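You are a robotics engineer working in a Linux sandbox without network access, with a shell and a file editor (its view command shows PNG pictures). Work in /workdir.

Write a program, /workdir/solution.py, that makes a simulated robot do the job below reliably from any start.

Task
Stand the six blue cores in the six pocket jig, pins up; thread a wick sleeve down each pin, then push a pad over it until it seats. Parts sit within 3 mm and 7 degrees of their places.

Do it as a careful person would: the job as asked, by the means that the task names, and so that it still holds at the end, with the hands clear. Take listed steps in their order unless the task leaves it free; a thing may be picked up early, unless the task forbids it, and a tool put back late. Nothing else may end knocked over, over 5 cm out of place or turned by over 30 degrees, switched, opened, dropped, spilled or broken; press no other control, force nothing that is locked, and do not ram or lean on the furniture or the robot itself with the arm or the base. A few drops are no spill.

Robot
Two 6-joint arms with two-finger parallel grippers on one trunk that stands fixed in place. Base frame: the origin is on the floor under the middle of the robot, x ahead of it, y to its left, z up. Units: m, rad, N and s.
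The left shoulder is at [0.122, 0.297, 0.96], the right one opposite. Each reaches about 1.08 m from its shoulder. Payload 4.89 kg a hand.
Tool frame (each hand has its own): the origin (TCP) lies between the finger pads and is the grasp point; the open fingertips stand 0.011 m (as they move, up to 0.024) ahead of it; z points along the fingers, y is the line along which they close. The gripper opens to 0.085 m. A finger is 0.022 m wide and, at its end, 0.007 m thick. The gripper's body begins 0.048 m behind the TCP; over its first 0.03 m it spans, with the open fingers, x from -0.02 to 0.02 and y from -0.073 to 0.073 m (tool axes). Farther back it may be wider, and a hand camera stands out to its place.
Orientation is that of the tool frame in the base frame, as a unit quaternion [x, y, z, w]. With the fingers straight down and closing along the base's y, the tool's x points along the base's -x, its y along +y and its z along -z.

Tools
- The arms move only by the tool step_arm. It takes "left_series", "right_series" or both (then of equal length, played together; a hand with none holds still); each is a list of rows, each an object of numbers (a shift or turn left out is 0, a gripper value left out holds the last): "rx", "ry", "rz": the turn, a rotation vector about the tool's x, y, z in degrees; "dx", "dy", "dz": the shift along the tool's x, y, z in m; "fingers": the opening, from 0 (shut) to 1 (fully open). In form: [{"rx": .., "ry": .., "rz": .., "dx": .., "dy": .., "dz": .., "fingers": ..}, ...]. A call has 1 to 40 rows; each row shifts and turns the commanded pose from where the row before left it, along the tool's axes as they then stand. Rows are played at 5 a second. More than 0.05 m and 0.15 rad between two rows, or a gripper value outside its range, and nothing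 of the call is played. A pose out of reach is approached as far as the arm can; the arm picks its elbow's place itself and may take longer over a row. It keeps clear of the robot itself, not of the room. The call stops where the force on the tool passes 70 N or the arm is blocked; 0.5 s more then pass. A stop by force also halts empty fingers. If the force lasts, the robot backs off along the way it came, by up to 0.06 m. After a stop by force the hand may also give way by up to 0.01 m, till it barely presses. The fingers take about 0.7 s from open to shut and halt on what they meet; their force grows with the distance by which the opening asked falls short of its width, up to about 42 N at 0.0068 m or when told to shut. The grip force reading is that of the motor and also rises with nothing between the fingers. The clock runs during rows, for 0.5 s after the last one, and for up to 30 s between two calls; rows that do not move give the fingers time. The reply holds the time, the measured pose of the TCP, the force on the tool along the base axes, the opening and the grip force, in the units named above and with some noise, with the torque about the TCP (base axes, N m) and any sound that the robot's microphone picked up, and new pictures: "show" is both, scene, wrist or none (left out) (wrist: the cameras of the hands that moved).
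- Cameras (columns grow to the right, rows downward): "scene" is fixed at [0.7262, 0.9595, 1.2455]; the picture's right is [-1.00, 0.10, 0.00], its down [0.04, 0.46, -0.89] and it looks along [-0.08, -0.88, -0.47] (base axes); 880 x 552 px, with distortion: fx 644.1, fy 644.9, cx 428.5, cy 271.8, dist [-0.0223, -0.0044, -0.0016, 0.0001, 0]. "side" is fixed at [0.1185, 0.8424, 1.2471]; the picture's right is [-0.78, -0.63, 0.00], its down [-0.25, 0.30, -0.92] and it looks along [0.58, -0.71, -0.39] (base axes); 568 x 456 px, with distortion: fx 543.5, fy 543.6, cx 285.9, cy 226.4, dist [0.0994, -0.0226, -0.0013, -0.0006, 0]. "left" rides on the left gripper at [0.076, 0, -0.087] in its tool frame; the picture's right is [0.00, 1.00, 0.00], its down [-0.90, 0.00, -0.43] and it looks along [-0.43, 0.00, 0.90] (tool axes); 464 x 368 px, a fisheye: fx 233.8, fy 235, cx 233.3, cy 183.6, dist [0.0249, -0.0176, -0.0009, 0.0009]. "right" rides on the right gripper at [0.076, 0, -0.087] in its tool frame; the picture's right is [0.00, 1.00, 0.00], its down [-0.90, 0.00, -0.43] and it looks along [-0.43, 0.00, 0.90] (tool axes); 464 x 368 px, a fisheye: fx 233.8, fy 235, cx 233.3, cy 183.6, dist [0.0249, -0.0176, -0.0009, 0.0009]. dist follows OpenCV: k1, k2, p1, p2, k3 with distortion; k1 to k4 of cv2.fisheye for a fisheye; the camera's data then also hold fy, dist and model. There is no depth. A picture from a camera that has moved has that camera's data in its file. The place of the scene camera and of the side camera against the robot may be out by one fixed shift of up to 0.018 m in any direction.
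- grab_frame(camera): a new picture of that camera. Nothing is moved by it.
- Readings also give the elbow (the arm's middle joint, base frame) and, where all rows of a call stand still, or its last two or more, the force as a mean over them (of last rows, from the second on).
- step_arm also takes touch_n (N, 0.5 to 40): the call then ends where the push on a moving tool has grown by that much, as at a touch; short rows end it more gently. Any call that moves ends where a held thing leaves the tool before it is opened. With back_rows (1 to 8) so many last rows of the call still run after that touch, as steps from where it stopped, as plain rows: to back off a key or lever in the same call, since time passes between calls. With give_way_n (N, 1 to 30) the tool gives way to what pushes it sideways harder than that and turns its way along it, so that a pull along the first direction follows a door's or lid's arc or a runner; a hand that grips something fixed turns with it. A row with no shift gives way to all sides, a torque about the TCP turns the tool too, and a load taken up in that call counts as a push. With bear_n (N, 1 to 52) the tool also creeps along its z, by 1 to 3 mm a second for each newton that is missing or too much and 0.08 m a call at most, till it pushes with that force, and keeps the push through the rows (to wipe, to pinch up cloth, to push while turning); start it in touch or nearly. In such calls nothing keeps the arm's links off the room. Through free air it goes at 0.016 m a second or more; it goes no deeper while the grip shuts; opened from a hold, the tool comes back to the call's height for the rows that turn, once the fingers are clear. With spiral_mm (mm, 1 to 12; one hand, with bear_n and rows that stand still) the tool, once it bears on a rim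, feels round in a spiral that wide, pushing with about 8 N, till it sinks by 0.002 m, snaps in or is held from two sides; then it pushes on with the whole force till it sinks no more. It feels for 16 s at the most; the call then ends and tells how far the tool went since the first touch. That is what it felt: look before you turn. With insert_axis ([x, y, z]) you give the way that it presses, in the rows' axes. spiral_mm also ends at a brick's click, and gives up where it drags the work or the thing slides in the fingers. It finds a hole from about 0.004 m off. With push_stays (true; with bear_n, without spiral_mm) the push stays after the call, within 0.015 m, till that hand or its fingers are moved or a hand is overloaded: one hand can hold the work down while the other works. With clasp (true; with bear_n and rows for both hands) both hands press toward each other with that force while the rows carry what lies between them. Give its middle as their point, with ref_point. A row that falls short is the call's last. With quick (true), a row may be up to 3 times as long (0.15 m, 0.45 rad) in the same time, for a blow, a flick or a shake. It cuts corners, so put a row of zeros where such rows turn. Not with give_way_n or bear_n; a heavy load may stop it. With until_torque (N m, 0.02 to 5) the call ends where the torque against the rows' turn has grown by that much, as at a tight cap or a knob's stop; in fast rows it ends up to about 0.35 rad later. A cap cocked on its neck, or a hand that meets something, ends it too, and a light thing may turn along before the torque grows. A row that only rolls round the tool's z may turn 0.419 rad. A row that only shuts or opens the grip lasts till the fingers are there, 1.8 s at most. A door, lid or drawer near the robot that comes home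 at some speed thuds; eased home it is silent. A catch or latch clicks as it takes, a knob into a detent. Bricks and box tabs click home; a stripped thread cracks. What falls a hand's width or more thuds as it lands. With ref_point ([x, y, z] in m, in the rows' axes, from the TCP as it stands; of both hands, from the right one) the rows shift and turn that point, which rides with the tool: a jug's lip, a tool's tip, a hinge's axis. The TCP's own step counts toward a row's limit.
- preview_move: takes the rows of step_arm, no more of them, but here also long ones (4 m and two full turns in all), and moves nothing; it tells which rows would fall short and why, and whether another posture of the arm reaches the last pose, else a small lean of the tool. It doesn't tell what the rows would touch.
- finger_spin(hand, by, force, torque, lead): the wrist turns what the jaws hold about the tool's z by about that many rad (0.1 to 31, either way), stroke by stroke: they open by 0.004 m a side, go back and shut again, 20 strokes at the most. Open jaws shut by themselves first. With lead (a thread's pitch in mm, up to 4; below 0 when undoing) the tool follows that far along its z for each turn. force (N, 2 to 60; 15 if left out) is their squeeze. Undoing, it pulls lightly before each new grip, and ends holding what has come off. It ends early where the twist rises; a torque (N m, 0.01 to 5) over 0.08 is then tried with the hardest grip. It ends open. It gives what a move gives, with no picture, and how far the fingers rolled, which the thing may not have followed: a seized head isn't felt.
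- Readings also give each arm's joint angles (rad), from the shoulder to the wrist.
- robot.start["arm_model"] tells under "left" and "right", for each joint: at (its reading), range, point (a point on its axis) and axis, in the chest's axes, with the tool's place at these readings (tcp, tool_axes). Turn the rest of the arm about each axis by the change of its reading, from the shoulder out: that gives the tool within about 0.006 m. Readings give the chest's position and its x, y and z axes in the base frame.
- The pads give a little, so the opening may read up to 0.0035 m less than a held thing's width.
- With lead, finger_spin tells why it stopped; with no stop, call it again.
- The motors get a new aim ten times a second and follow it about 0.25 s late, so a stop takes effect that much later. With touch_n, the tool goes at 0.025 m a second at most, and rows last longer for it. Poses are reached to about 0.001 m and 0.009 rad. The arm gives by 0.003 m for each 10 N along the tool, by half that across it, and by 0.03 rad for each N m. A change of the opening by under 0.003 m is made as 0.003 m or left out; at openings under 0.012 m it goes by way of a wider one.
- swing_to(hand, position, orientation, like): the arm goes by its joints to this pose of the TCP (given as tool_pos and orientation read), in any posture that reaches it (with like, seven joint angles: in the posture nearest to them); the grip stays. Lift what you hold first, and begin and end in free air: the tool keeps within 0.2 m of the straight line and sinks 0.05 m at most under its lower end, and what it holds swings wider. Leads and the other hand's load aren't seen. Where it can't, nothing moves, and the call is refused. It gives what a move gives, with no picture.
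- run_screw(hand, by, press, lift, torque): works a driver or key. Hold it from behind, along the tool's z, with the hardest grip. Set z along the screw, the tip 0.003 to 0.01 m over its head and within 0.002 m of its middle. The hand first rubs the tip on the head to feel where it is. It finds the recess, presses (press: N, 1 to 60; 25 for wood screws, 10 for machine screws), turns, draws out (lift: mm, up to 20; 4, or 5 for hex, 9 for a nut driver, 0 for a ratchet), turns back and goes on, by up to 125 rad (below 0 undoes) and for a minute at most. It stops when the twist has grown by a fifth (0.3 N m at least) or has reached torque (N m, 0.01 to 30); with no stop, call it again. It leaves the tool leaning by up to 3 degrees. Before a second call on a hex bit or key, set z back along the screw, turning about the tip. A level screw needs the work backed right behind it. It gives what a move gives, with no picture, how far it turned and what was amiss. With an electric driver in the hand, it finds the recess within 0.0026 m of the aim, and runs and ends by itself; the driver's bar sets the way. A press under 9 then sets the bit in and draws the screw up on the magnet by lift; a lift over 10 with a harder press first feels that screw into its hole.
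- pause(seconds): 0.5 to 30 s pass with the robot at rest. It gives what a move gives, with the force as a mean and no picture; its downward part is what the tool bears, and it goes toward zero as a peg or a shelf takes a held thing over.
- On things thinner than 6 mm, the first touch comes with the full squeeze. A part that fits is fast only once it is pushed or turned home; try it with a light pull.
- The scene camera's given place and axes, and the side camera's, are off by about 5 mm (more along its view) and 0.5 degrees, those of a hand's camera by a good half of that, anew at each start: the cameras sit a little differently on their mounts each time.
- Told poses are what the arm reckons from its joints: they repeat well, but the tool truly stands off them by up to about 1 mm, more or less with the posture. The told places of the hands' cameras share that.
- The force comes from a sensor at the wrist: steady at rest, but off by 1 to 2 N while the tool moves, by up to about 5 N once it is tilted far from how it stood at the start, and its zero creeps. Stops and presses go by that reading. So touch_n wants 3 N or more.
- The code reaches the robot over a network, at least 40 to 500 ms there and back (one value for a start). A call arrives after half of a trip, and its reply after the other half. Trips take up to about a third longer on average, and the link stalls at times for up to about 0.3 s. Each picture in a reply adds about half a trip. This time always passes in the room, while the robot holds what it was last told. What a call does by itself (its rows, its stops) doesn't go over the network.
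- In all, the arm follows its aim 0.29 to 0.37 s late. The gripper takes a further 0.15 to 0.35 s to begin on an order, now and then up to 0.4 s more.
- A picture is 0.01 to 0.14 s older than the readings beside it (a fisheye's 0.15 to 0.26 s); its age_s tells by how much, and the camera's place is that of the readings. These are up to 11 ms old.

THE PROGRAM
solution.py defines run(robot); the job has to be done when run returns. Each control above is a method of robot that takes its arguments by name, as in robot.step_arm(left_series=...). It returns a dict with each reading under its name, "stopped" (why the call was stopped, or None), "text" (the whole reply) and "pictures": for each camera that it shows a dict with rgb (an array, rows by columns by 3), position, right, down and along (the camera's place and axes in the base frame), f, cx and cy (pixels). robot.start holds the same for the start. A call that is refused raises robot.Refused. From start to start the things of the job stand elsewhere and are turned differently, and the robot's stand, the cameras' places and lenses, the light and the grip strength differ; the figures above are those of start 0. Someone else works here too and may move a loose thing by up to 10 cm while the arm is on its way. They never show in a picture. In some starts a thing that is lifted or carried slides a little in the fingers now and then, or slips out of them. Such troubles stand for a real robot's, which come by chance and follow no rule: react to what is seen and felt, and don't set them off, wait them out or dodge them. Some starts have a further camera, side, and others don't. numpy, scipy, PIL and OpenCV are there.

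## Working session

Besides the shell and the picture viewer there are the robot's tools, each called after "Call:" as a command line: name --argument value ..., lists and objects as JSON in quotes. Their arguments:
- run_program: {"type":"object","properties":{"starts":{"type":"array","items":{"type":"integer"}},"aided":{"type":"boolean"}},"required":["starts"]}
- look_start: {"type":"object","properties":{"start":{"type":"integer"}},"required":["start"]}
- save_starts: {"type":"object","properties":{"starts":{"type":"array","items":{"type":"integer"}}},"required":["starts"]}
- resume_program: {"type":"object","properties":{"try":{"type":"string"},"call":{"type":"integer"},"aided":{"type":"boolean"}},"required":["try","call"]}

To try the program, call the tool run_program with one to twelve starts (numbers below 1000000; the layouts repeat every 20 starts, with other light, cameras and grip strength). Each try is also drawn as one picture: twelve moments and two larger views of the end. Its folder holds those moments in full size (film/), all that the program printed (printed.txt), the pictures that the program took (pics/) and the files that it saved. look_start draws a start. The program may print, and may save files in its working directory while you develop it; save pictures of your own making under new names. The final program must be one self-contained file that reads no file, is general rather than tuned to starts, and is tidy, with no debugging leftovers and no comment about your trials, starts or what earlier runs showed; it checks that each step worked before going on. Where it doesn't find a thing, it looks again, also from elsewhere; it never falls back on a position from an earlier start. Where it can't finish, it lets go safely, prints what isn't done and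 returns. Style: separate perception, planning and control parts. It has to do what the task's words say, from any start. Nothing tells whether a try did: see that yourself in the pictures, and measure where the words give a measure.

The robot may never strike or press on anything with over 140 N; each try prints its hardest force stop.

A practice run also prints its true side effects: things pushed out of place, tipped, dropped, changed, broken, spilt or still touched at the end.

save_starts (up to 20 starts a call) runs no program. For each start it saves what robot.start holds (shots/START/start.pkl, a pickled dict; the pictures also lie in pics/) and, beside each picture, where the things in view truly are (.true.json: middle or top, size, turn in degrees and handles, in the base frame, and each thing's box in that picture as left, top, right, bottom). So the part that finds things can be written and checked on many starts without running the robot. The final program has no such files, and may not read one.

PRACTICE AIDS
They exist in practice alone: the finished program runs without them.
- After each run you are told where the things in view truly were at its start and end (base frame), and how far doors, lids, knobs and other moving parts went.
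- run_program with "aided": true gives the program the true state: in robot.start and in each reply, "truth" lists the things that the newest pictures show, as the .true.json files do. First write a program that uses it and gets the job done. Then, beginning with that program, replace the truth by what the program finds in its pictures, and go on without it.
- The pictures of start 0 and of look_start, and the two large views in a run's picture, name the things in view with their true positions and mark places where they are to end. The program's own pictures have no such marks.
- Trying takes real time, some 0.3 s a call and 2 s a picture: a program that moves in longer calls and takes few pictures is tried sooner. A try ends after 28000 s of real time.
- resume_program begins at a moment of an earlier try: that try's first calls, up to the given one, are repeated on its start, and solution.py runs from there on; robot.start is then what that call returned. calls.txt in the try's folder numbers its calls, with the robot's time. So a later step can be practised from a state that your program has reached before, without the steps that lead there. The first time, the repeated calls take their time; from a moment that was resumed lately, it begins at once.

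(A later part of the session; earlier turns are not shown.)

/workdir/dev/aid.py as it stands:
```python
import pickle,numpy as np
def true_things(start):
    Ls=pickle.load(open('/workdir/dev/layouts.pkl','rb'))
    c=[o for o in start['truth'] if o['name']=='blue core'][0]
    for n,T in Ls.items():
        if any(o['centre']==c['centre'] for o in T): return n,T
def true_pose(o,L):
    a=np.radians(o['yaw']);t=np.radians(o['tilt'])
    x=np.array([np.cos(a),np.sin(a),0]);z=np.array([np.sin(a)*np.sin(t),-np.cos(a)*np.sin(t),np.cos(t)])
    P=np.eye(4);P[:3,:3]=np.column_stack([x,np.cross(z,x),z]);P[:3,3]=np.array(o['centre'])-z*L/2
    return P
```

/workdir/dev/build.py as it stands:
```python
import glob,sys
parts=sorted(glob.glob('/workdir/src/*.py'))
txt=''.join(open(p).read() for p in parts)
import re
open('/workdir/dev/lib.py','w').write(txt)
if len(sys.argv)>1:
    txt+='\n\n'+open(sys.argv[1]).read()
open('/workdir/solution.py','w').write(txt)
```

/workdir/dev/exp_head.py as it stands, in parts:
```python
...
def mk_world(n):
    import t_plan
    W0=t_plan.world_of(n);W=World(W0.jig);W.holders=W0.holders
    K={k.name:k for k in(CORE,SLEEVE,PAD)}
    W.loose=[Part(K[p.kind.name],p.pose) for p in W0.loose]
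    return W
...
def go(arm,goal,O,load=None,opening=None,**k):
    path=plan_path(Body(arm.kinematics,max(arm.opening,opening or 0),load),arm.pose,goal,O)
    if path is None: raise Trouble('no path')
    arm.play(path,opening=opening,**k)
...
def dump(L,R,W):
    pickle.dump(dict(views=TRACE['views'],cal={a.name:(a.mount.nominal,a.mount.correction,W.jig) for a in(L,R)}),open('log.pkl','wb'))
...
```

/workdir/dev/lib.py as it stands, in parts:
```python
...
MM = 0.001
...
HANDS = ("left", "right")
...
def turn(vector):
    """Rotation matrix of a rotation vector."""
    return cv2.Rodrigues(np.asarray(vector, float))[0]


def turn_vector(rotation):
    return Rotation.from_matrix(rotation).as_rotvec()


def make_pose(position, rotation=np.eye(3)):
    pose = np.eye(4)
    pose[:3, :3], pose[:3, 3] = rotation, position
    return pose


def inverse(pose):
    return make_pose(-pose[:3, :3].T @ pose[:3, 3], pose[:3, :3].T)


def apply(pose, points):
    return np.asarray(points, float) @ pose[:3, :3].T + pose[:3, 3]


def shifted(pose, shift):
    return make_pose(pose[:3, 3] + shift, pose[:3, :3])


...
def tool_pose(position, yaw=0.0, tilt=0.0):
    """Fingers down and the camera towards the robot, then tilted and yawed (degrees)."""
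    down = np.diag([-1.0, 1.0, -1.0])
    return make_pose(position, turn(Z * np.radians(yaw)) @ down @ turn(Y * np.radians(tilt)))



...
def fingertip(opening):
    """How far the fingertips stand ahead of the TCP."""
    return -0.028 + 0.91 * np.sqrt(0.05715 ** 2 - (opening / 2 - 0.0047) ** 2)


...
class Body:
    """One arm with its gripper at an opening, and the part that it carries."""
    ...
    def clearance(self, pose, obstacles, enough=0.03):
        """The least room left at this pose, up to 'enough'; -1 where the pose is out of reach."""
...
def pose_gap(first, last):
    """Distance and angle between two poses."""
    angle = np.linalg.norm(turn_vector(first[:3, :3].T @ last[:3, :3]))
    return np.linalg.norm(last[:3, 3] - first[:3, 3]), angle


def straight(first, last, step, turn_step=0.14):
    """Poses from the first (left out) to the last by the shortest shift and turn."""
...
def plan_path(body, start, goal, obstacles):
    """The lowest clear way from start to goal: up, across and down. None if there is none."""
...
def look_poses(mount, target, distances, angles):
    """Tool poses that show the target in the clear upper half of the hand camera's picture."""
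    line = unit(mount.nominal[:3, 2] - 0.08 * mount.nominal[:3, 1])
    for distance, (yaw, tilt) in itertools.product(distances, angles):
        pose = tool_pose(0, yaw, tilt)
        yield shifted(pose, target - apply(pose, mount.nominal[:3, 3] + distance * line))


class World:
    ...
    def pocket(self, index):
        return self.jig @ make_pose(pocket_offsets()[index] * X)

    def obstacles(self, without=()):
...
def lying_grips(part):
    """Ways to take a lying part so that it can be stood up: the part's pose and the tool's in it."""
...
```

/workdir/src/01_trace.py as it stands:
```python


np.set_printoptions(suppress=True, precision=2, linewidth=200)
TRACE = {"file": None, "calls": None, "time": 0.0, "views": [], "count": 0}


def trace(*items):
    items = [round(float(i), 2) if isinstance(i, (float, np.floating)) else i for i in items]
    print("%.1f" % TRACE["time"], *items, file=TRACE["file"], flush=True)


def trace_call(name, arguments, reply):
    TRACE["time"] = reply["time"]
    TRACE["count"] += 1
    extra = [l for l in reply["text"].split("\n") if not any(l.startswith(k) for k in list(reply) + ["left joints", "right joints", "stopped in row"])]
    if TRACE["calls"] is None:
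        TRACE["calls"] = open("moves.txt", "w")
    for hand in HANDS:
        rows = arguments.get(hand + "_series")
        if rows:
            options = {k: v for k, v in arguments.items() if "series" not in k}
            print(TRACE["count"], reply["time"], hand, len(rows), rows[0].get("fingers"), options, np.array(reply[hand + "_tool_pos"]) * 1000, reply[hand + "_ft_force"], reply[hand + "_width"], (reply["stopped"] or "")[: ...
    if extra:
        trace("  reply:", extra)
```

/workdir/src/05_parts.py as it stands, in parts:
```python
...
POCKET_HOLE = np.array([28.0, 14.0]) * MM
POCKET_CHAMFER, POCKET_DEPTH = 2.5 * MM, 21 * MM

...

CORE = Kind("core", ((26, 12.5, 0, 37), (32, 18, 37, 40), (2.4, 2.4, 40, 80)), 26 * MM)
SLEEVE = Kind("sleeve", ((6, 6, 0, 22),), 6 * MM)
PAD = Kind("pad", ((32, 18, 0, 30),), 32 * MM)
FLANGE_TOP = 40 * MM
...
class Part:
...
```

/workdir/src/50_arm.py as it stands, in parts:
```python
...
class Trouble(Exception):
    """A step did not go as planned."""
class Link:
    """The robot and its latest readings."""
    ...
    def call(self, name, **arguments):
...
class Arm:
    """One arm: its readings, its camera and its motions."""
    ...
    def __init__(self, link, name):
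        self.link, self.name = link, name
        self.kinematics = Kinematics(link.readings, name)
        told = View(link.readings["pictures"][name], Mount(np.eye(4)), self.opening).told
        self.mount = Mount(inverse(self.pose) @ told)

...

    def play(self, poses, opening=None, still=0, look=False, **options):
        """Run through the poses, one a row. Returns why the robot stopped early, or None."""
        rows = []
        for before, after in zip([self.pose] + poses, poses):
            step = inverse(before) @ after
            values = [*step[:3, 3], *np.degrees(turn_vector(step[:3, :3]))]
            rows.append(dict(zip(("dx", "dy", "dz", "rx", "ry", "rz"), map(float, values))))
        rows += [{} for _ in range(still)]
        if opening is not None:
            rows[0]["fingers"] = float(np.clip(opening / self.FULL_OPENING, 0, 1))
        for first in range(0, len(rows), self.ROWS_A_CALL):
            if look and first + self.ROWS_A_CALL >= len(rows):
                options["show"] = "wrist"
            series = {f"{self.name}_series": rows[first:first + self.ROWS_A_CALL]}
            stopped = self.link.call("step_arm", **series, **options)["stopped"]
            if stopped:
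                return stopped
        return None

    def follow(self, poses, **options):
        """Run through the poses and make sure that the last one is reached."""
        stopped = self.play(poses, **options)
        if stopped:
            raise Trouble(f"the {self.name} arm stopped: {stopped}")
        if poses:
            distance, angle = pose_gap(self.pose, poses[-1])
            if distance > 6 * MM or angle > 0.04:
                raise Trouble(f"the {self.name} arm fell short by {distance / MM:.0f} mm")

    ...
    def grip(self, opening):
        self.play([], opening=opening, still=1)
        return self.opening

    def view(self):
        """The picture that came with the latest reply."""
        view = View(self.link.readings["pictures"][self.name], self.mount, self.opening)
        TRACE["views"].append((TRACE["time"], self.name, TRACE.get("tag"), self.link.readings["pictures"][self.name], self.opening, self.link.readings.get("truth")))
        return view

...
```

```bash
cd /workdir && cat runs/015*/trace.txt | sed -e "s/'centre': //g; s/'foot_top_z'://g; s/'yaw': /y/g; s/'tilt': /t/g" | cut -c1-330
```

```text
0.0 time: 344.8
left_tool_pos: [0.629, 0.0864, 0.8072]
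left_orientation: [0.525, 0.78, 0.191, -0.283]
left_ft_force: [0.0, -0.4, 0.3]
left_torque: [0.0, 0.04, 0.09]
left_width: 0.0312
left_gripper_force: 0.2
left_joint angles: [0.48, 0.923, 0.0, 1.094, 1.45, 2.0, -0.576]
left_elbow: [0.358, 0.2572, 1.2162]
left hand out of reach, approached as far as the arm can: row 2 (row 2: the arm would meet the other arm; short by 0.003 m and 0.0 rad)
right_tool_pos: [0.7054, -0.1414, 0.9806]
right_orientation: [-0.403, 0.864, 0.128, 0.272]
right_ft_force: [-0.3, 0.5, 0.1]
right_torque: [-0.06, 0.05, -0.03]
right_width: 0.0852
right_gripper_force: 0.1
right_joint angles: [0.068, 0.368, 0.0, 1.801, 2.62, 1.143, -0.705]
right_elbow: [0.2118, -0.403, 1.3559]
left joints allow a turn about the tool's z of: [2.443, -3.491]
chest position: [0.0002, -0.0, 0.9599]
chest axes: [[1.0, 0.0, 0.0], [0.0, 1.0, 0.0], [0.0, 0.0, 1.0]]
0.0 [[-0.29  0.93 -0.24  0.63]
 [ 0.71  0.37  0.6   0.09]
 [ 0.64  0.   -0.77  0.79]
 [ 0.    0.    0.    1.  ]] [ 0.48  0.95  1.11  1.48  2.   -0.58] [[-2.97 -1.66  0.03 -1.15 -2.97 -3.05]
 [ 2.97  1.95  2.86  4.76  2.97  3.05]] [[-0.    0.3   0.96]
 [ 0.36  0.25  1.21]
 [ 0.67  0.09  1.03]
 [ 0.61 -0.02  1.03]
 [ 0.69 -0.06  0.97]]
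0.0 [ 0.71 -0.14  0.98]
349.5 [ 0.12 -0.41  0.13]
350.8 31.0 31.6 0.4
352.8 {[0.625, 0.096, 0.799], y22.0, t90,  [0.79, 0.809]} 31.6 0.3
356.2 [-0.18 -0.01 -0.07]
358.3 30.0 30.4 0.2
360.3 {[0.624, 0.098, 0.797], y22.0, t88,  [0.788, 0.807]} 30.8 1.7
363.7 [ 0.32  0.69 -0.37]
365.0 29.0 29.2 1.5
367.1 {[0.624, 0.099, 0.8], y23.0, t90,  [0.79, 0.809]} 29.2 0.9
370.6 [0.72 0.19 0.33]
371.9 28.0 28.8 1.2
373.9 {[0.624, 0.099, 0.799], y23.0, t90,  [0.789, 0.81]} 28.8 1.5
377.3 [-0.38  0.49  0.23]
378.8 26.0 26.8 1.9
380.8 {[0.624, 0.099, 0.8], y23.0, t90,  [0.79, 0.81]} 26.8 1.9
384.3 [0.12 0.59 0.23]
385.6 23.0 24.4 3.5
387.6 {[0.624, 0.098, 0.8], y22.0, t90,  [0.79, 0.81]} 24.4 3.4
```

```bash
cd /workdir && python3 - <<'E'
s=open('/workdir/src/50_arm.py').read()
a=s.index('    def play(');b=s.index('    def follow(')
s=s[:a]+'''    def play(self, poses, opening=None, still=0, look=False, **options):
        """Run through the poses, one a row. Returns why the robot stopped early, or None."""
        pressing = self.aim is not None and pose_gap(self.aim, self.pose)[0] > 1.5 * MM
        start = self.aim if pressing else self.pose
        rows = []
        for before, after in zip([start] + poses, poses):
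            step = inverse(before) @ after
            values = [*step[:3, 3], *np.degrees(turn_vector(step[:3, :3]))]
            rows.append(dict(zip(("dx", "dy", "dz", "rx", "ry", "rz"), map(float, values))))
        rows += [{} for _ in range(still)]
        if opening is not None:
            rows[0]["fingers"] = float(np.clip(opening / self.FULL_OPENING, 0, 1))
        for first in range(0, len(rows), self.ROWS_A_CALL):
            if look and first + self.ROWS_A_CALL >= len(rows):
                options["show"] = "wrist"
            series = {f"{self.name}_series": rows[first:first + self.ROWS_A_CALL]}
            reply = self.link.call("step_arm", **series, **options)
            if reply["stopped"] or "out of reach" in reply["text"]:
                self.aim = None
                return reply["stopped"] or "out of reach"
        if poses:
            self.aim = poses[-1]
        return None

'''+s[b:]
s=s.replace("        self.link, self.name = link, name\n","        self.link, self.name, self.aim = link, name, None\n")
open('/workdir/src/50_arm.py','w').write(s)
s=open('/workdir/src/01_trace.py').read()
s=s.replace('if not any(l.startswith(k) for k in list(reply) + ["left joints", "right joints", "stopped in row"])','if not any(l.startswith(k + ":") for k in reply) and not l.startswith(("left joints", "right joints", "stopped in row"))')
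open('/workdir/src/01_trace.py','w').write(s)
s=open('/workdir/src/05_parts.py').read()
s=s.replace("((26, 12.5, 0, 37), (32, 18, 37, 40), (2.4, 2.4, 40, 80)), 26 * MM","((28, 13, 0, 37), (32, 18, 37, 40), (2.4, 2.4, 40, 80)), 28 * MM").replace("18, 0, 30),), 32 * MM","18, 0, 30),), 28 * MM").replace("2.5 * MM, 21 * MM","2.5 * MM, 20 * MM")
open('/workdir/src/05_parts.py','w').write(s)
E
cp dev/exp_head.py dev/exp_aided.py; cat >> dev/exp_aided.py <<'E'
NAME={'core':C,'sleeve':S,'pad':P}
def run(robot):
    TRACE['file']=open('trace.txt','w')
    link=Link(robot);arms={h:Arm(link,h) for h in HANDS};L,R=arms['left'],arms['right']
    n,_=aid.true_things(robot.start);W=mk_world(n);j=W.jig[:3,3]
    PARK={'left':tool_pose([0.45,0.62,1.05]),'right':tool_pose([0.45,-0.62,1.05])}
    active=[None]
    def use(a):
        o=R if a is L else L
        if pose_gap(o.pose,PARK[o.name])[0]>0.02: go(o,PARK[o.name],W.obstacles())
    def look(arm,tag,path=()):
        TRACE['tag']=tag;arm.play(list(path),still=2 if path else 1,look=True);return arm.view()
    def goto(arm,goal,tag,load=None,opening=None,without=()):
        path=plan_path(Body(arm.kinematics,max(arm.opening,opening or 0),load),arm.pose,goal,W.obstacles(without))
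        if path is None: raise Trouble('no path')
        TRACE['tag']=tag
        r=arm.play(path,opening=opening,still=2,look=True)
        if r: trace('PATH STOP',r);arm.play([],still=1,look=True)
        return arm.view()
    def true(kind,p,r=0.03):
        T=[o for o in link.readings['truth'] if o['name']==NAME[kind.name]]
        if not T: return None
        o=min(T,key=lambda o:np.linalg.norm(np.array(o['centre'])-p))
        return o if np.linalg.norm(np.array(o['centre'])-p)<r else None
    def short(o): return o and (np.array(o['centre'])*1000,o['yaw'],o['tilt'])
    def inhand(arm,kind,held,tag):
        e=apply(arm.pose@held,Z*kind.length/2);o=true(kind,e,0.5)
        d=(np.array(o['centre'])-e) if o else np.ones(3)
        trace(' ','SLIP' if np.linalg.norm(d)>0.002 else 'ok',tag,d*1000,'tool',d@arm.pose[:3,:3]*1000,o and (o['yaw'],o['tilt']),arm.opening*1000);return d
    def options(p,i):
        kind=p.kind;O=W.obstacles([p]);O2=W.obstacles([p]+W.stacks[i])
        for a in (L,R) if p.pose[1,3]>0.0 else (R,L):
            B=Body(a.kinematics,{'core':.040,'sleeve':.018,'pad':.044}[kind.name]);B2=Body(a.kinematics,{'core':.033,'sleeve':.016,'pad':.035}[kind.name])
            if kind is SLEEVE:
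                for tilt,yaw in itertools.product((0,-10,-20),(0,20,-20)):
                    G=tool_pose(0,yaw,tilt);G[:3,3]=p.pose[:3,3]+Z*0.011-G[:3,2]*fingertip(0.006)
                    T=shifted(G,W.pocket(i)[:3,3]+Z*0.026-p.pose[:3,3])
                    if min(B.clearance(G,O),B2.clearance(T,O2),B2.clearance(shifted(T,Z*0.05),O2))>0.0005: yield a,G,inverse(G)@p.pose,T
                continue
            for pose,g,deg,high in lying_grips(p):
                if min(B.clearance(pose@g,O),B.clearance(shifted(pose@g,Z*0.04),O))<0.001: continue
                for yaw in(0,np.pi):
                    T=W.pocket(i)@make_pose(Z*(-0.007 if kind is CORE else 0.022),turn(Z*yaw))@g
                    if T[0,2]>0 and min(B2.clearance(T,O2),B2.clearance(shifted(T,Z*0.05),O2))>0.0003 and high==(i%3==1): yield a,pose@g,inverse(g),T
    def do(p,i):
        kind=p.kind;op={'core':.040,'sleeve':.018,'pad':.044}[kind.name]
        for attempt in range(3):
            o=next(options(p,i),None)
            if o is None: trace('no option',kind.name,i);return False
            a,G,held,T=o;use(a);trace(kind.name,i,a.name,p.middle*1000)
            goto(a,shifted(G,Z*0.04),'%s %d hover'%(kind.name,i),opening=op)
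            o=true(kind,p.middle,0.003)
            if o: break
            known=[q.middle for q in W.loose+sum(W.stacks,[])]
            c=[o for o in link.readings['truth'] if o['name']==NAME[kind.name] and min(np.linalg.norm(np.array(o['centre'])-k) for k in known)>0.003 and np.linalg.norm(np.array(o['centre'])-p.middle)<0.13]
            trace('MOVED?',[short(o) for o in c])
            if len(c)!=1: break
            p.pose=aid.true_pose(c[0],kind.length)
        r=a.play(straight(a.pose,G,0.01),touch_n=6)
        if r: trace('  touch on way down',(a.pose-G)[:3,3]*1000)
        w=a.grip(0.028 if kind is PAD else 0);W.loose.remove(p)
        look(a,'%s %d lifted'%(kind.name,i),straight(a.pose,shifted(a.pose,Z*0.04),0.015));d=inhand(a,kind,held,'lifted')
        if np.linalg.norm(d)>0.02: return False
        up={'core':0.02,'sleeve':0.042,'pad':0.046}[kind.name]
        goto(a,shifted(T,Z*up),'%s %d above'%(kind.name,i),Part(kind,held));d=inhand(a,kind,held,'above')
        if np.linalg.norm(d)>0.02: return False
        if np.linalg.norm(d)>0.002: T=shifted(T,-d);a.play(straight(a.pose,shifted(T,Z*up),0.005))
        for dx,dy in ((0,0),(1,0),(-1,0),(0,1),(0,-1)):
            T1=shifted(T,np.array([dx,dy,0])*MM)
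            if (dx,dy)!=(0,0): a.play(straight(a.pose,shifted(T1,Z*up),0.01))
            r=a.play(straight(a.pose,T1,0.004),touch_n=3);rest=(a.pose-T1)[:3,3]*1000
            trace('  insert',bool(r),rest,a.force)
            if rest[2]<{'core':5,'sleeve':10,'pad':30}[kind.name]: break
        look(a,'%s %d in'%(kind.name,i));inhand(a,kind,held,'in')
        a.grip({'core':.035,'sleeve':.016,'pad':.036}[kind.name])
        look(a,'%s %d back'%(kind.name,i),straight(a.pose,shifted(a.pose,(Z if kind is SLEEVE else -a.pose[:3,2])*0.045),0.02))
        z={'core':-0.020,'sleeve':0.026,'pad':0.022}[kind.name];q=Part(kind,W.pocket(i)@make_pose(Z*z));W.stacks[i].append(q)
        o=true(kind,q.middle,0.05);trace('  result',o and ((np.array(o['centre'])-q.middle)*1000,o['yaw'],o['tilt']))
        return True
    try:
        for arm,c in((L,j),(R,j-0.06*Y)):
            use(arm)
            for ang in ([(0,10),(0,0),(0,-10)],[(70,0),(70,-10),(55,-10)],[(0,-32)],[(-70,0),(-70,-10),(-55,-10),(-40,-15)]):
                for p in look_poses(arm.mount,c,(0.18,0.2,0.23,0.26,0.3),ang):
                    if Body(arm.kinematics,0.085).clearance(p,W.obstacles())>0.025: goto(arm,p,'cal');break
        for kind in (CORE,SLEEVE,PAD):
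            for i in range(5,-1,-1):
                if len(W.stacks[i])!=(CORE,SLEEVE,PAD).index(kind): continue
                for p in sorted([p for p in W.loose if p.kind is kind],key=lambda p:-p.pose[1,3]):
                    if next(options(p,i),None):
                        try:
                            if do(p,i): break
                        except Trouble as e: trace('TROUBLE',e);break
            for arm,c in((L,j+0.05*Y),(R,j-0.05*Y)):
                use(arm)
                for ang in ([(0,-10),(0,-20)],[(0,-40)]):
                    for p in look_poses(arm.mount,c+Z*0.03,(0.18,0.2,0.23,0.26,0.3),ang):
                        if Body(arm.kinematics,0.085).clearance(p,W.obstacles())>0.012: goto(arm,p,'check '+kind.name,opening=0.085);break
    finally: dump(L,R,W)
E
python3 dev/build.py dev/exp_aided.py
```

```text
(no output)
```

Call:
run_program --starts '[21,22,25,28,30,31,34,37,39,47]' --aided true

```text
start 21: the program ran to its end; ended at 435 s after 173 calls; force stops 0; side effects: none; picture: runs/016_start21/film.png
truly, at the start (base frame, m): blue core middle [0.764, 0.386, 0.773], turned 111.0 degrees; blue core middle [0.78, 0.333, 0.773], turned 107.0 degrees; blue core middle [0.796, 0.279, 0.773], turned 100.0 degrees; blue core middle [0.855, 0.413, 0.773], turned -75.0 degrees; blue core middle [0.871, 0.36, 0.773], turned -80.0 degrees; blue core middle [0.887, 0.306, 0.773], turned -71.0 degrees; bored pad middle [0.714, -0.144, 0.769], turned 16.0 degrees; bored pad middle [0.778, -0.291, 0.769], turned 38.0 degrees; bored pad middle [0.705, -0.396, 0.769], turned 12.0 degrees; bored pad middle [0.807, -0.133, 0.769], turned 33.0 degrees; bored pad middle [0.627, -0.228, 0.769], turned -150.0 degrees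; bored pad middle [0.626, -0.024, 0.769], turned 51.0 degrees; shallow core tray middle [0.825, 0.346, 0.767], turned -73.0 degrees; sample stand middle [0.795, -0.204, 0.806], turned -90.0 degrees; wick holder middle [0.685, 0.043, 0.766], turned -90.0 degrees; top left parts cabinet drawer middle [1.075, 0.366, 0.929], slid to 0.0 (shut 0.0, open 0.125)
truly, at the end (base frame, m): blue core middle [0.79, 0.18, 0.806], turned 90.0 degrees; blue core middle [0.79, 0.084, 0.806], turned 90.0 degrees; blue core middle [0.79, -0.06, 0.806], turned 90.0 degrees; long wick sleeve middle [0.79, 0.084, 0.823], turned -89.0 degrees; blue core middle [0.79, 0.132, 0.806], turned 91.0 degrees; long wick sleeve middle [0.79, 0.036, 0.823], turned -89.0 degrees; blue core middle [0.79, -0.012, 0.806], turned 90.0 degrees; long wick sleeve middle [0.79, -0.012, 0.823], turned -89.0 degrees; blue core middle [0.79, 0.036, 0.806], turned 90.0 degrees; long wick sleeve middle [0.791, -0.06, 0.823], turned -89.0 degrees; bored pad middle [0.79, 0.18, 0.823], turned -89.0 degrees; bored pad middle [0.778, -0.291, 0.769], turned 38.0 degrees; bored pad middle [0.791, 0.132, 0.823], turned 90.0 degrees; bored pad middle [0.807, -0.133, 0.769], turned 33.0 degrees; bored pad middle [0.626, -0.229, 0.769], turned -148.0 degrees; bored pad middle [0.628, -0.029, 0.769], turned 54.0 degrees
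truly, parts that move: top left parts cabinet drawer slides from 0 (shut) to 125 (open) mm: 0 at the start, 0 to 0 on the way, 0 at the end; top second parts cabinet drawer slides from 0 (shut) to 125 (open) mm: 0 at the start, 0 to 0 on the way, 0 at the end

start 22: the program ran to its end; ended at 526 s after 190 calls; force stops 0; side effects: none; picture: runs/016_start22/film.png
truly, at the start (base frame, m): blue core middle [0.612, 0.421, 0.773], turned 100.0 degrees; blue core middle [0.617, 0.365, 0.773], turned 96.0 degrees; blue core middle [0.623, 0.309, 0.773], turned 89.0 degrees; blue core middle [0.706, 0.43, 0.773], turned -86.0 degrees; blue core middle [0.712, 0.374, 0.773], turned -91.0 degrees; blue core middle [0.717, 0.318, 0.773], turned -82.0 degrees; bored pad middle [0.672, -0.381, 0.769], turned -167.0 degrees; bored pad middle [0.623, 0.188, 0.769], turned 167.0 degrees; bored pad middle [0.591, 0.131, 0.769], turned 52.0 degrees; bored pad middle [0.679, 0.192, 0.769], turned -48.0 degrees; bored pad middle [0.865, 0.072, 0.769], turned 136.0 degrees; bored pad middle [0.572, -0.229, 0.769], turned 51.0 degrees; wick holder middle [0.668, -0.035, 0.766], turned -85.0 degrees; shallow core tray middle [0.664, 0.369, 0.767], turned -85.0 degrees; sample stand middle [0.745, -0.204, 0.806], turned -90.0 degrees; belt start key middle [0.84, -0.272, 0.825], slid to -0.0 (shut 0.0, open 0.005)
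truly, at the end (base frame, m): blue core middle [0.74, 0.084, 0.806], turned 90.0 degrees; blue core middle [0.74, 0.036, 0.806], turned 90.0 degrees; blue core middle [0.74, -0.06, 0.806], turned 90.0 degrees; long wick sleeve middle [0.674, -0.013, 0.775], turned -64.0 degrees; blue core middle [0.74, 0.18, 0.806], turned 90.0 degrees; blue core middle [0.74, 0.132, 0.806], turned 90.0 degrees; long wick sleeve middle [0.74, 0.036, 0.823], turned -82.0 degrees; blue core middle [0.74, -0.012, 0.806], turned 90.0 degrees; long wick sleeve middle [0.739, -0.012, 0.823], turned 85.0 degrees; bored pad middle [0.693, -0.024, 0.779], turned 130.0 degrees; bored pad middle [0.74, 0.132, 0.823], turned 94.0 degrees; bored pad middle [0.74, 0.084, 0.823], turned 90.0 degrees; bored pad middle [0.74, 0.18, 0.823], turned 90.0 degrees; bored pad middle [0.865, 0.072, 0.769], turned 136.0 degrees; bored pad middle [0.572, -0.229, 0.769], turned 51.0 degrees; wick holder middle [0.668, -0.035, 0.766], turned -85.0 degrees
truly, parts that move: belt start key slides from 0 (shut) to 5 (open) mm: -0 at the start, -0 to -0 on the way, -0 at the end; top left parts cabinet drawer slides from 0 (shut) to 125 (open) mm: 0 at the start, 0 to 0 on the way, 0 at the end; counter zero key slides from 0 (shut) to 5 (open) mm: -0 at the start, -0 to -0 on the way, -0 at the end

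start 25: the program ran to its end; ended at 531 s after 196 calls; force stops 0; side effects: none; picture: runs/016_start25/film.png
truly, at the start (base frame, m): blue core middle [0.744, 0.408, 0.773], turned 97.0 degrees; long wick sleeve middle [0.691, 0.122, 0.776], turned -101.0 degrees; blue core middle [0.746, 0.352, 0.773], turned 92.0 degrees; long wick sleeve middle [0.685, 0.089, 0.776], turned -101.0 degrees; blue core middle [0.748, 0.296, 0.773], turned 86.0 degrees; long wick sleeve middle [0.679, 0.056, 0.776], turned -101.0 degrees; blue core middle [0.838, 0.411, 0.773], turned -89.0 degrees; long wick sleeve middle [0.672, 0.022, 0.776], turned -101.0 degrees; blue core middle [0.841, 0.355, 0.773], turned -94.0 degrees; long wick sleeve middle [0.666, -0.011, 0.776], turned -101.0 degrees; blue core middle [0.843, 0.3, 0.773], turned -86.0 degrees; long wick sleeve middle [0.66, -0.045, 0.776], turned -101.0 degrees; bored pad middle [0.642, -0.282, 0.769], turned -46.0 degrees; bored pad middle [0.589, -0.199, 0.769], turned -103.0 degrees; bored pad middle [0.787, -0.383, 0.769], turned -115.0 degrees; bored pad middle [0.719, -0.261, 0.769], turned -85.0 degrees
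truly, at the end (base frame, m): blue core middle [0.79, 0.084, 0.806], turned 90.0 degrees; blue core middle [0.79, 0.036, 0.806], turned 90.0 degrees; blue core middle [0.79, -0.06, 0.806], turned 90.0 degrees; blue core middle [0.742, 0.18, 0.777], turned 89.0 degrees; blue core middle [0.79, 0.132, 0.806], turned 90.0 degrees; long wick sleeve middle [0.79, -0.012, 0.823], turned -101.0 degrees; blue core middle [0.79, -0.012, 0.806], turned 90.0 degrees; long wick sleeve middle [0.79, -0.06, 0.823], turned -101.0 degrees; bored pad middle [0.79, 0.084, 0.823], turned 89.0 degrees; bored pad middle [0.79, 0.178, 0.802], turned 90.0 degrees; bored pad middle [0.79, 0.036, 0.823], turned 84.0 degrees; bored pad middle [0.79, 0.132, 0.823], turned 158.0 degrees; bored pad middle [0.638, 0.207, 0.769], turned -143.0 degrees; bored pad middle [0.683, -0.18, 0.769], turned 11.0 degrees; wick holder middle [0.676, 0.039, 0.766], turned -100.0 degrees; sample stand middle [0.795, -0.204, 0.806], turned -90.0 degrees

start 28: the program ran to its end; ended at 474 s after 170 calls; force stops 0; side effects: bored pad on the floor; picture: runs/016_start28/film.png
truly, at the start (base frame, m): blue core middle [0.663, 0.424, 0.773], turned 94.0 degrees; blue core middle [0.663, 0.368, 0.773], turned 90.0 degrees; blue core middle [0.662, 0.312, 0.773], turned 83.0 degrees; blue core middle [0.758, 0.423, 0.773], turned -92.0 degrees; blue core middle [0.757, 0.367, 0.773], turned -97.0 degrees; blue core middle [0.757, 0.311, 0.773], turned -88.0 degrees; bored pad middle [0.615, -0.164, 0.769], turned -167.0 degrees; bored pad middle [0.613, -0.293, 0.769], turned -6.0 degrees; bored pad middle [0.533, 0.092, 0.769], turned 163.0 degrees; bored pad middle [0.726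, -0.119, 0.769], turned 16.0 degrees; bored pad middle [0.525, -0.217, 0.769], turned -116.0 degrees; bored pad middle [0.534, 0.035, 0.769], turned 119.0 degrees; sample stand middle [0.695, -0.204, 0.806], turned -90.0 degrees; wick holder middle [0.598, 0.025, 0.766], turned -93.0 degrees; belt start key middle [0.79, -0.272, 0.825], slid to -0.0 (shut 0.0, open 0.005); shallow core tray middle [0.71, 0.367, 0.767], turned -91.0 degrees
truly, at the end (base frame, m): blue core middle [0.69, 0.132, 0.806], turned 90.0 degrees; blue core middle [0.69, 0.084, 0.806], turned 90.0 degrees; long wick sleeve middle [0.691, 0.132, 0.823], turned -94.0 degrees; blue core middle [0.69, -0.012, 0.806], turned 90.0 degrees; blue core middle [0.69, 0.18, 0.806], turned 90.0 degrees; blue core middle [0.69, 0.036, 0.806], turned 90.0 degrees; long wick sleeve middle [0.69, -0.012, 0.823], turned -96.0 degrees; blue core middle [0.757, 0.311, 0.773], turned -88.0 degrees; long wick sleeve middle [0.593, -0.059, 0.776], turned -93.0 degrees; bored pad middle [0.685, 0.131, 0.849], turned 92.0 degrees; bored pad middle [0.69, 0.036, 0.823], turned 90.0 degrees; bored pad middle [0.69, 0.18, 0.823], turned 88.0 degrees; bored pad middle [0.726, -0.119, 0.769], turned 16.0 degrees; bored pad middle [0.69, 0.084, 0.823], turned 88.0 degrees; bored pad middle [0.459, 0.612, 0.009], turned 169.0 degrees; wick holder middle [0.598, 0.025, 0.766], turned -93.0 degrees
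truly, parts that move: belt start key slides from 0 (shut) to 5 (open) mm: -0 at the start, -0 to -0 on the way, -0 at the end; emergency stop slides from 0 (shut) to 9 (open) mm: -0 at the start, -0 to -0 on the way, -0 at the end; tester power switch turns from 0 (shut) to 90 (open) degrees: 90 at the start, 90 to 90 on the way, 90 at the end

start 30: the program ran to its end; ended at 454 s after 162 calls; force stops 0; side effects: none; picture: runs/016_start30/film.png
truly, at the start (base frame, m): blue core middle [0.775, 0.4, 0.773], turned 103.0 degrees; blue core middle [0.783, 0.345, 0.773], turned 99.0 degrees; blue core middle [0.792, 0.29, 0.773], turned 93.0 degrees; long wick sleeve middle [0.675, 0.077, 0.776], turned -90.0 degrees; blue core middle [0.868, 0.415, 0.773], turned -82.0 degrees; long wick sleeve middle [0.675, 0.043, 0.776], turned -90.0 degrees; blue core middle [0.877, 0.36, 0.773], turned -87.0 degrees; long wick sleeve middle [0.675, 0.009, 0.776], turned -90.0 degrees; blue core middle [0.886, 0.304, 0.773], turned -79.0 degrees; long wick sleeve middle [0.675, -0.025, 0.776], turned -90.0 degrees; bored pad middle [0.674, -0.16, 0.769], turned 97.0 degrees; bored pad middle [0.731, 0.064, 0.769], turned -25.0 degrees; bored pad middle [0.678, -0.297, 0.769], turned -89.0 degrees; bored pad middle [0.617, 0.012, 0.769], turned 22.0 degrees; bored pad middle [0.864, 0.124, 0.769], turned -81.0 degrees; bored pad middle [0.629, -0.089, 0.769], turned 86.0 degrees
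truly, at the end (base frame, m): blue core middle [0.79, 0.18, 0.806], turned 90.0 degrees; blue core middle [0.79, 0.084, 0.806], turned 90.0 degrees; blue core middle [0.792, 0.29, 0.773], turned 93.0 degrees; blue core middle [0.79, 0.132, 0.806], turned 90.0 degrees; long wick sleeve middle [0.79, 0.036, 0.823], turned -90.0 degrees; blue core middle [0.79, -0.012, 0.806], turned 90.0 degrees; long wick sleeve middle [0.79, -0.012, 0.823], turned -90.0 degrees; blue core middle [0.79, 0.036, 0.806], turned 90.0 degrees; long wick sleeve middle [0.675, -0.025, 0.776], turned -90.0 degrees; bored pad middle [0.79, 0.132, 0.823], turned -90.0 degrees; bored pad middle [0.731, 0.064, 0.769], turned -25.0 degrees; bored pad middle [0.79, 0.084, 0.823], turned -90.0 degrees; bored pad middle [0.79, 0.18, 0.823], turned 89.0 degrees; bored pad middle [0.864, 0.124, 0.769], turned -81.0 degrees; bored pad middle [0.631, -0.091, 0.769], turned 82.0 degrees; wick holder middle [0.675, 0.06, 0.766], turned -90.0 degrees

start 31: the program ran to its end; ended at 487 s after 191 calls; force stops 0; side effects: none; picture: runs/016_start31/film.png
truly, at the start (base frame, m): blue core middle [0.705, 0.42, 0.773], turned 72.0 degrees; long wick sleeve middle [0.604, 0.102, 0.776], turned -89.0 degrees; blue core middle [0.684, 0.368, 0.773], turned 68.0 degrees; long wick sleeve middle [0.604, 0.068, 0.776], turned -89.0 degrees; blue core middle [0.662, 0.316, 0.773], turned 61.0 degrees; blue core middle [0.793, 0.384, 0.773], turned -114.0 degrees; long wick sleeve middle [0.605, 0.0, 0.776], turned -89.0 degrees; blue core middle [0.771, 0.332, 0.773], turned -119.0 degrees; long wick sleeve middle [0.605, -0.034, 0.776], turned -89.0 degrees; blue core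 middle [0.75, 0.28, 0.773], turned -110.0 degrees; long wick sleeve middle [0.606, -0.068, 0.776], turned -89.0 degrees; bored pad middle [0.589, -0.127, 0.769], turned -93.0 degrees; bored pad middle [0.577, -0.253, 0.769], turned -53.0 degrees; bored pad middle [0.616, -0.188, 0.769], turned 120.0 degrees; bored pad middle [0.832, 0.065, 0.769], turned -126.0 degrees; bored pad middle [0.523, 0.17, 0.769], turned -117.0 degrees
truly, at the end (base frame, m): blue core middle [0.69, 0.18, 0.806], turned 90.0 degrees; blue core middle [0.69, 0.132, 0.806], turned 90.0 degrees; blue core middle [0.69, 0.036, 0.806], turned 90.0 degrees; blue core middle [0.69, 0.084, 0.806], turned 90.0 degrees; long wick sleeve middle [0.738, 0.031, 0.771], turned -144.0 degrees; blue core middle [0.69, -0.012, 0.806], turned 90.0 degrees; long wick sleeve middle [0.69, -0.012, 0.823], turned -89.0 degrees; blue core middle [0.69, -0.06, 0.806], turned 90.0 degrees; long wick sleeve middle [0.69, -0.06, 0.823], turned -89.0 degrees; bored pad middle [0.586, -0.128, 0.769], turned -93.0 degrees; bored pad middle [0.69, 0.084, 0.823], turned 85.0 degrees; bored pad middle [0.69, 0.132, 0.823], turned -93.0 degrees; bored pad middle [0.69, 0.18, 0.823], turned 91.0 degrees; bored pad middle [0.523, 0.17, 0.769], turned -117.0 degrees; bored pad middle [0.55, 0.009, 0.769], turned -77.0 degrees; wick holder middle [0.605, 0.016, 0.766], turned -89.0 degrees

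start 34: the program ran to its end; ended at 442 s after 157 calls; force stops 0; side effects: bored pad on the floor; picture: runs/016_start34/film.png
truly, at the start (base frame, m): blue core middle [0.639, 0.535, 0.773], turned 97.0 degrees; long wick sleeve middle [0.639, 0.322, 0.776], turned -113.0 degrees; blue core middle [0.641, 0.479, 0.773], turned 93.0 degrees; long wick sleeve middle [0.626, 0.29, 0.776], turned -113.0 degrees; blue core middle [0.644, 0.423, 0.773], turned 87.0 degrees; long wick sleeve middle [0.613, 0.259, 0.776], turned -113.0 degrees; blue core middle [0.733, 0.54, 0.773], turned -88.0 degrees; long wick sleeve middle [0.599, 0.227, 0.776], turned -113.0 degrees; blue core middle [0.736, 0.484, 0.773], turned -93.0 degrees; long wick sleeve middle [0.586, 0.196, 0.776], turned -113.0 degrees; blue core middle [0.739, 0.428, 0.773], turned -85.0 degrees; long wick sleeve middle [0.573, 0.165, 0.776], turned -113.0 degrees; bored pad middle [0.758, -0.271, 0.769], turned 164.0 degrees; bored pad middle [0.683, -0.137, 0.769], turned -178.0 degrees; bored pad middle [0.579, -0.157, 0.769], turned -99.0 degrees; bored pad middle [0.63, 0.099, 0.769], turned 123.0 degrees
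truly, at the end (base frame, m): blue core middle [0.74, 0.184, 0.806], turned 90.0 degrees; long wick sleeve middle [0.74, 0.28, 0.823], turned -120.0 degrees; blue core middle [0.74, 0.088, 0.806], turned 90.0 degrees; long wick sleeve middle [0.74, 0.184, 0.823], turned -105.0 degrees; blue core middle [0.644, 0.423, 0.773], turned 87.0 degrees; long wick sleeve middle [0.74, 0.136, 0.823], turned -115.0 degrees; blue core middle [0.74, 0.279, 0.806], turned 90.0 degrees; long wick sleeve middle [0.74, 0.088, 0.823], turned -113.0 degrees; blue core middle [0.74, 0.136, 0.806], turned 90.0 degrees; long wick sleeve middle [0.74, 0.039, 0.823], turned -113.0 degrees; blue core middle [0.74, 0.039, 0.806], turned 90.0 degrees; long wick sleeve middle [0.573, 0.164, 0.776], turned -113.0 degrees; bored pad middle [0.758, -0.271, 0.769], turned 164.0 degrees; bored pad middle [0.741, 0.184, 0.823], turned -90.0 degrees; bored pad middle [0.74, 0.136, 0.823], turned 94.0 degrees; bored pad middle [0.74, 0.279, 0.823], turned 87.0 degrees

start 37: the program ran to its end; ended at 417 s after 162 calls; force stops 0; side effects: none; picture: runs/016_start37/film.png
truly, at the start (base frame, m): blue core middle [0.682, 0.411, 0.773], turned 87.0 degrees; blue core middle [0.675, 0.356, 0.773], turned 83.0 degrees; blue core middle [0.667, 0.3, 0.773], turned 76.0 degrees; blue core middle [0.776, 0.399, 0.773], turned -99.0 degrees; blue core middle [0.768, 0.343, 0.773], turned -104.0 degrees; blue core middle [0.761, 0.288, 0.773], turned -95.0 degrees; bored pad middle [0.542, -0.083, 0.769], turned -82.0 degrees; bored pad middle [0.635, -0.295, 0.769], turned 97.0 degrees; bored pad middle [0.568, -0.279, 0.769], turned 13.0 degrees; bored pad middle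 [0.755, 0.018, 0.769], turned 102.0 degrees; bored pad middle [0.482, -0.037, 0.769], turned -77.0 degrees; bored pad middle [0.638, -0.238, 0.769], turned 80.0 degrees; sample stand middle [0.695, -0.204, 0.806], turned -90.0 degrees; wick holder middle [0.56, 0.101, 0.766], turned -97.0 degrees; shallow core tray middle [0.721, 0.349, 0.767], turned -98.0 degrees; belt start key middle [0.79, -0.272, 0.825], slid to -0.0 (shut 0.0, open 0.005)
truly, at the end (base frame, m): blue core middle [0.69, 0.18, 0.806], turned 90.0 degrees; blue core middle [0.69, 0.084, 0.806], turned 90.0 degrees; blue core middle [0.69, -0.012, 0.806], turned 90.0 degrees; blue core middle [0.69, 0.132, 0.806], turned 90.0 degrees; long wick sleeve middle [0.689, 0.035, 0.823], turned -98.0 degrees; blue core middle [0.69, 0.036, 0.806], turned 90.0 degrees; long wick sleeve middle [0.691, -0.012, 0.823], turned -97.0 degrees; blue core middle [0.761, 0.288, 0.773], turned -95.0 degrees; long wick sleeve middle [0.549, 0.016, 0.776], turned -97.0 degrees; bored pad middle [0.69, 0.179, 0.823], turned 90.0 degrees; bored pad middle [0.69, 0.084, 0.823], turned -92.0 degrees; bored pad middle [0.69, 0.132, 0.823], turned 74.0 degrees; bored pad middle [0.755, 0.018, 0.769], turned 102.0 degrees; bored pad middle [0.485, -0.04, 0.769], turned -77.0 degrees; bored pad middle [0.631, -0.24, 0.769], turned 86.0 degrees; wick holder middle [0.56, 0.101, 0.766], turned -97.0 degrees
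truly, parts that move: belt start key slides from 0 (shut) to 5 (open) mm: -0 at the start, -0 to -0 on the way, -0 at the end; emergency stop slides from 0 (shut) to 9 (open) mm: -0 at the start, -0 to -0 on the way, -0 at the end; tester power switch turns from 0 (shut) to 90 (open) degrees: 90 at the start, 90 to 90 on the way, 90 at the end

start 39: the program ran to its end; ended at 503 s after 170 calls; force stops 0; side effects: none; picture: runs/016_start39/film.png
truly, at the start (base frame, m): blue core middle [0.7, 0.405, 0.773], turned 95.0 degrees; long wick sleeve middle [0.698, 0.131, 0.776], turned -88.0 degrees; blue core middle [0.701, 0.349, 0.773], turned 91.0 degrees; long wick sleeve middle [0.699, 0.097, 0.776], turned -88.0 degrees; blue core middle [0.702, 0.293, 0.773], turned 85.0 degrees; long wick sleeve middle [0.7, 0.063, 0.776], turned -88.0 degrees; blue core middle [0.795, 0.406, 0.773], turned -90.0 degrees; long wick sleeve middle [0.702, 0.029, 0.776], turned -88.0 degrees; blue core middle [0.796, 0.35, 0.773], turned -95.0 degrees; long wick sleeve middle [0.703, -0.005, 0.776], turned -88.0 degrees; blue core middle [0.797, 0.295, 0.773], turned -87.0 degrees; long wick sleeve middle [0.704, -0.039, 0.776], turned -88.0 degrees; bored pad middle [0.618, -0.076, 0.769], turned -92.0 degrees; bored pad middle [0.689, -0.234, 0.769], turned 160.0 degrees; bored pad middle [0.723, -0.144, 0.769], turned 9.0 degrees; bored pad middle [0.892, 0.106, 0.769], turned -86.0 degrees
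truly, at the end (base frame, m): blue core middle [0.79, 0.084, 0.806], turned 90.0 degrees; blue core middle [0.79, 0.036, 0.806], turned 90.0 degrees; blue core middle [0.79, -0.06, 0.806], turned 90.0 degrees; blue core middle [0.79, 0.18, 0.806], turned 90.0 degrees; long wick sleeve middle [0.79, 0.036, 0.823], turned -90.0 degrees; blue core middle [0.79, 0.132, 0.806], turned 90.0 degrees; long wick sleeve middle [0.739, -0.017, 0.763], turned -87.0 degrees; blue core middle [0.79, -0.012, 0.806], turned 90.0 degrees; long wick sleeve middle [0.791, -0.06, 0.823], turned -88.0 degrees; bored pad middle [0.79, 0.18, 0.823], turned 91.0 degrees; bored pad middle [0.79, 0.084, 0.823], turned 93.0 degrees; bored pad middle [0.79, 0.132, 0.823], turned -94.0 degrees; bored pad middle [0.892, 0.106, 0.769], turned -86.0 degrees; bored pad middle [0.632, -0.28, 0.769], turned 163.0 degrees; bored pad middle [0.761, -0.335, 0.769], turned 39.0 degrees; wick holder middle [0.701, 0.046, 0.766], turned -88.0 degrees

start 47: the program crashed; ended at 52 s after 15 calls; force stops 0; side effects: blue core is still touched; picture: runs/016_start47/film.png
truly, at the start (base frame, m): blue core middle [0.743, 0.377, 0.773], turned 112.0 degrees; blue core middle [0.76, 0.323, 0.773], turned 108.0 degrees; blue core middle [0.777, 0.27, 0.773], turned 101.0 degrees; blue core middle [0.834, 0.405, 0.773], turned -74.0 degrees; blue core middle [0.85, 0.351, 0.773], turned -79.0 degrees; blue core middle [0.867, 0.298, 0.773], turned -71.0 degrees; bored pad middle [0.794, 0.031, 0.772], turned 80.0 degrees; bored pad middle [0.776, -0.188, 0.769], turned -3.0 degrees; bored pad middle [0.805, -0.361, 0.769], turned -66.0 degrees; bored pad middle [0.667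, 0.034, 0.769], turned 68.0 degrees; bored pad middle [0.771, -0.078, 0.769], turned -171.0 degrees; bored pad middle [0.674, -0.268, 0.769], turned -78.0 degrees; wick holder middle [0.725, 0.06, 0.766], turned -90.0 degrees; shallow core tray middle [0.805, 0.337, 0.767], turned -73.0 degrees; sample stand middle [0.845, -0.204, 0.806], turned -90.0 degrees
truly, at the end (base frame, m): blue core middle [0.743, 0.377, 0.773], turned 112.0 degrees; long wick sleeve middle [0.725, 0.145, 0.776], turned -90.0 degrees; blue core middle [0.76, 0.323, 0.773], turned 108.0 degrees; long wick sleeve middle [0.725, 0.111, 0.776], turned -90.0 degrees; blue core middle [0.777, 0.27, 0.773], turned 101.0 degrees; long wick sleeve middle [0.725, 0.077, 0.776], turned -90.0 degrees; blue core middle [0.835, 0.405, 0.813], turned -74.0 degrees; blue core middle [0.85, 0.351, 0.773], turned -79.0 degrees; blue core middle [0.867, 0.298, 0.773], turned -71.0 degrees; bored pad middle [0.794, 0.031, 0.772], turned 80.0 degrees; bored pad middle [0.776, -0.188, 0.769], turned -3.0 degrees; bored pad middle [0.805, -0.361, 0.769], turned -66.0 degrees; bored pad middle [0.667, 0.034, 0.769], turned 68.0 degrees; bored pad middle [0.771, -0.078, 0.769], turned -171.0 degrees; bored pad middle [0.674, -0.268, 0.769], turned -78.0 degrees; shallow core tray middle [0.805, 0.337, 0.767], turned -73.0 degrees
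Traceback (most recent call last):
  File "solution.py", line 909, in run
    if Body(arm.kinematics,0.085).clearance(p,W.obstacles())>0.012: goto(arm,p,'check '+kind.name,opening=0.085);break
                                                                    ~~~~^^^^^^^^^^^^^^^^^^^^^^^^^^^^^^^^^^^^^^^^
  File "solution.py", line 826, in goto
    if path is None: raise Trouble('no path')
                     ^^^^^^^^^^^^^^^^^^^^^^^^
<run_path>.Trouble: no path
```

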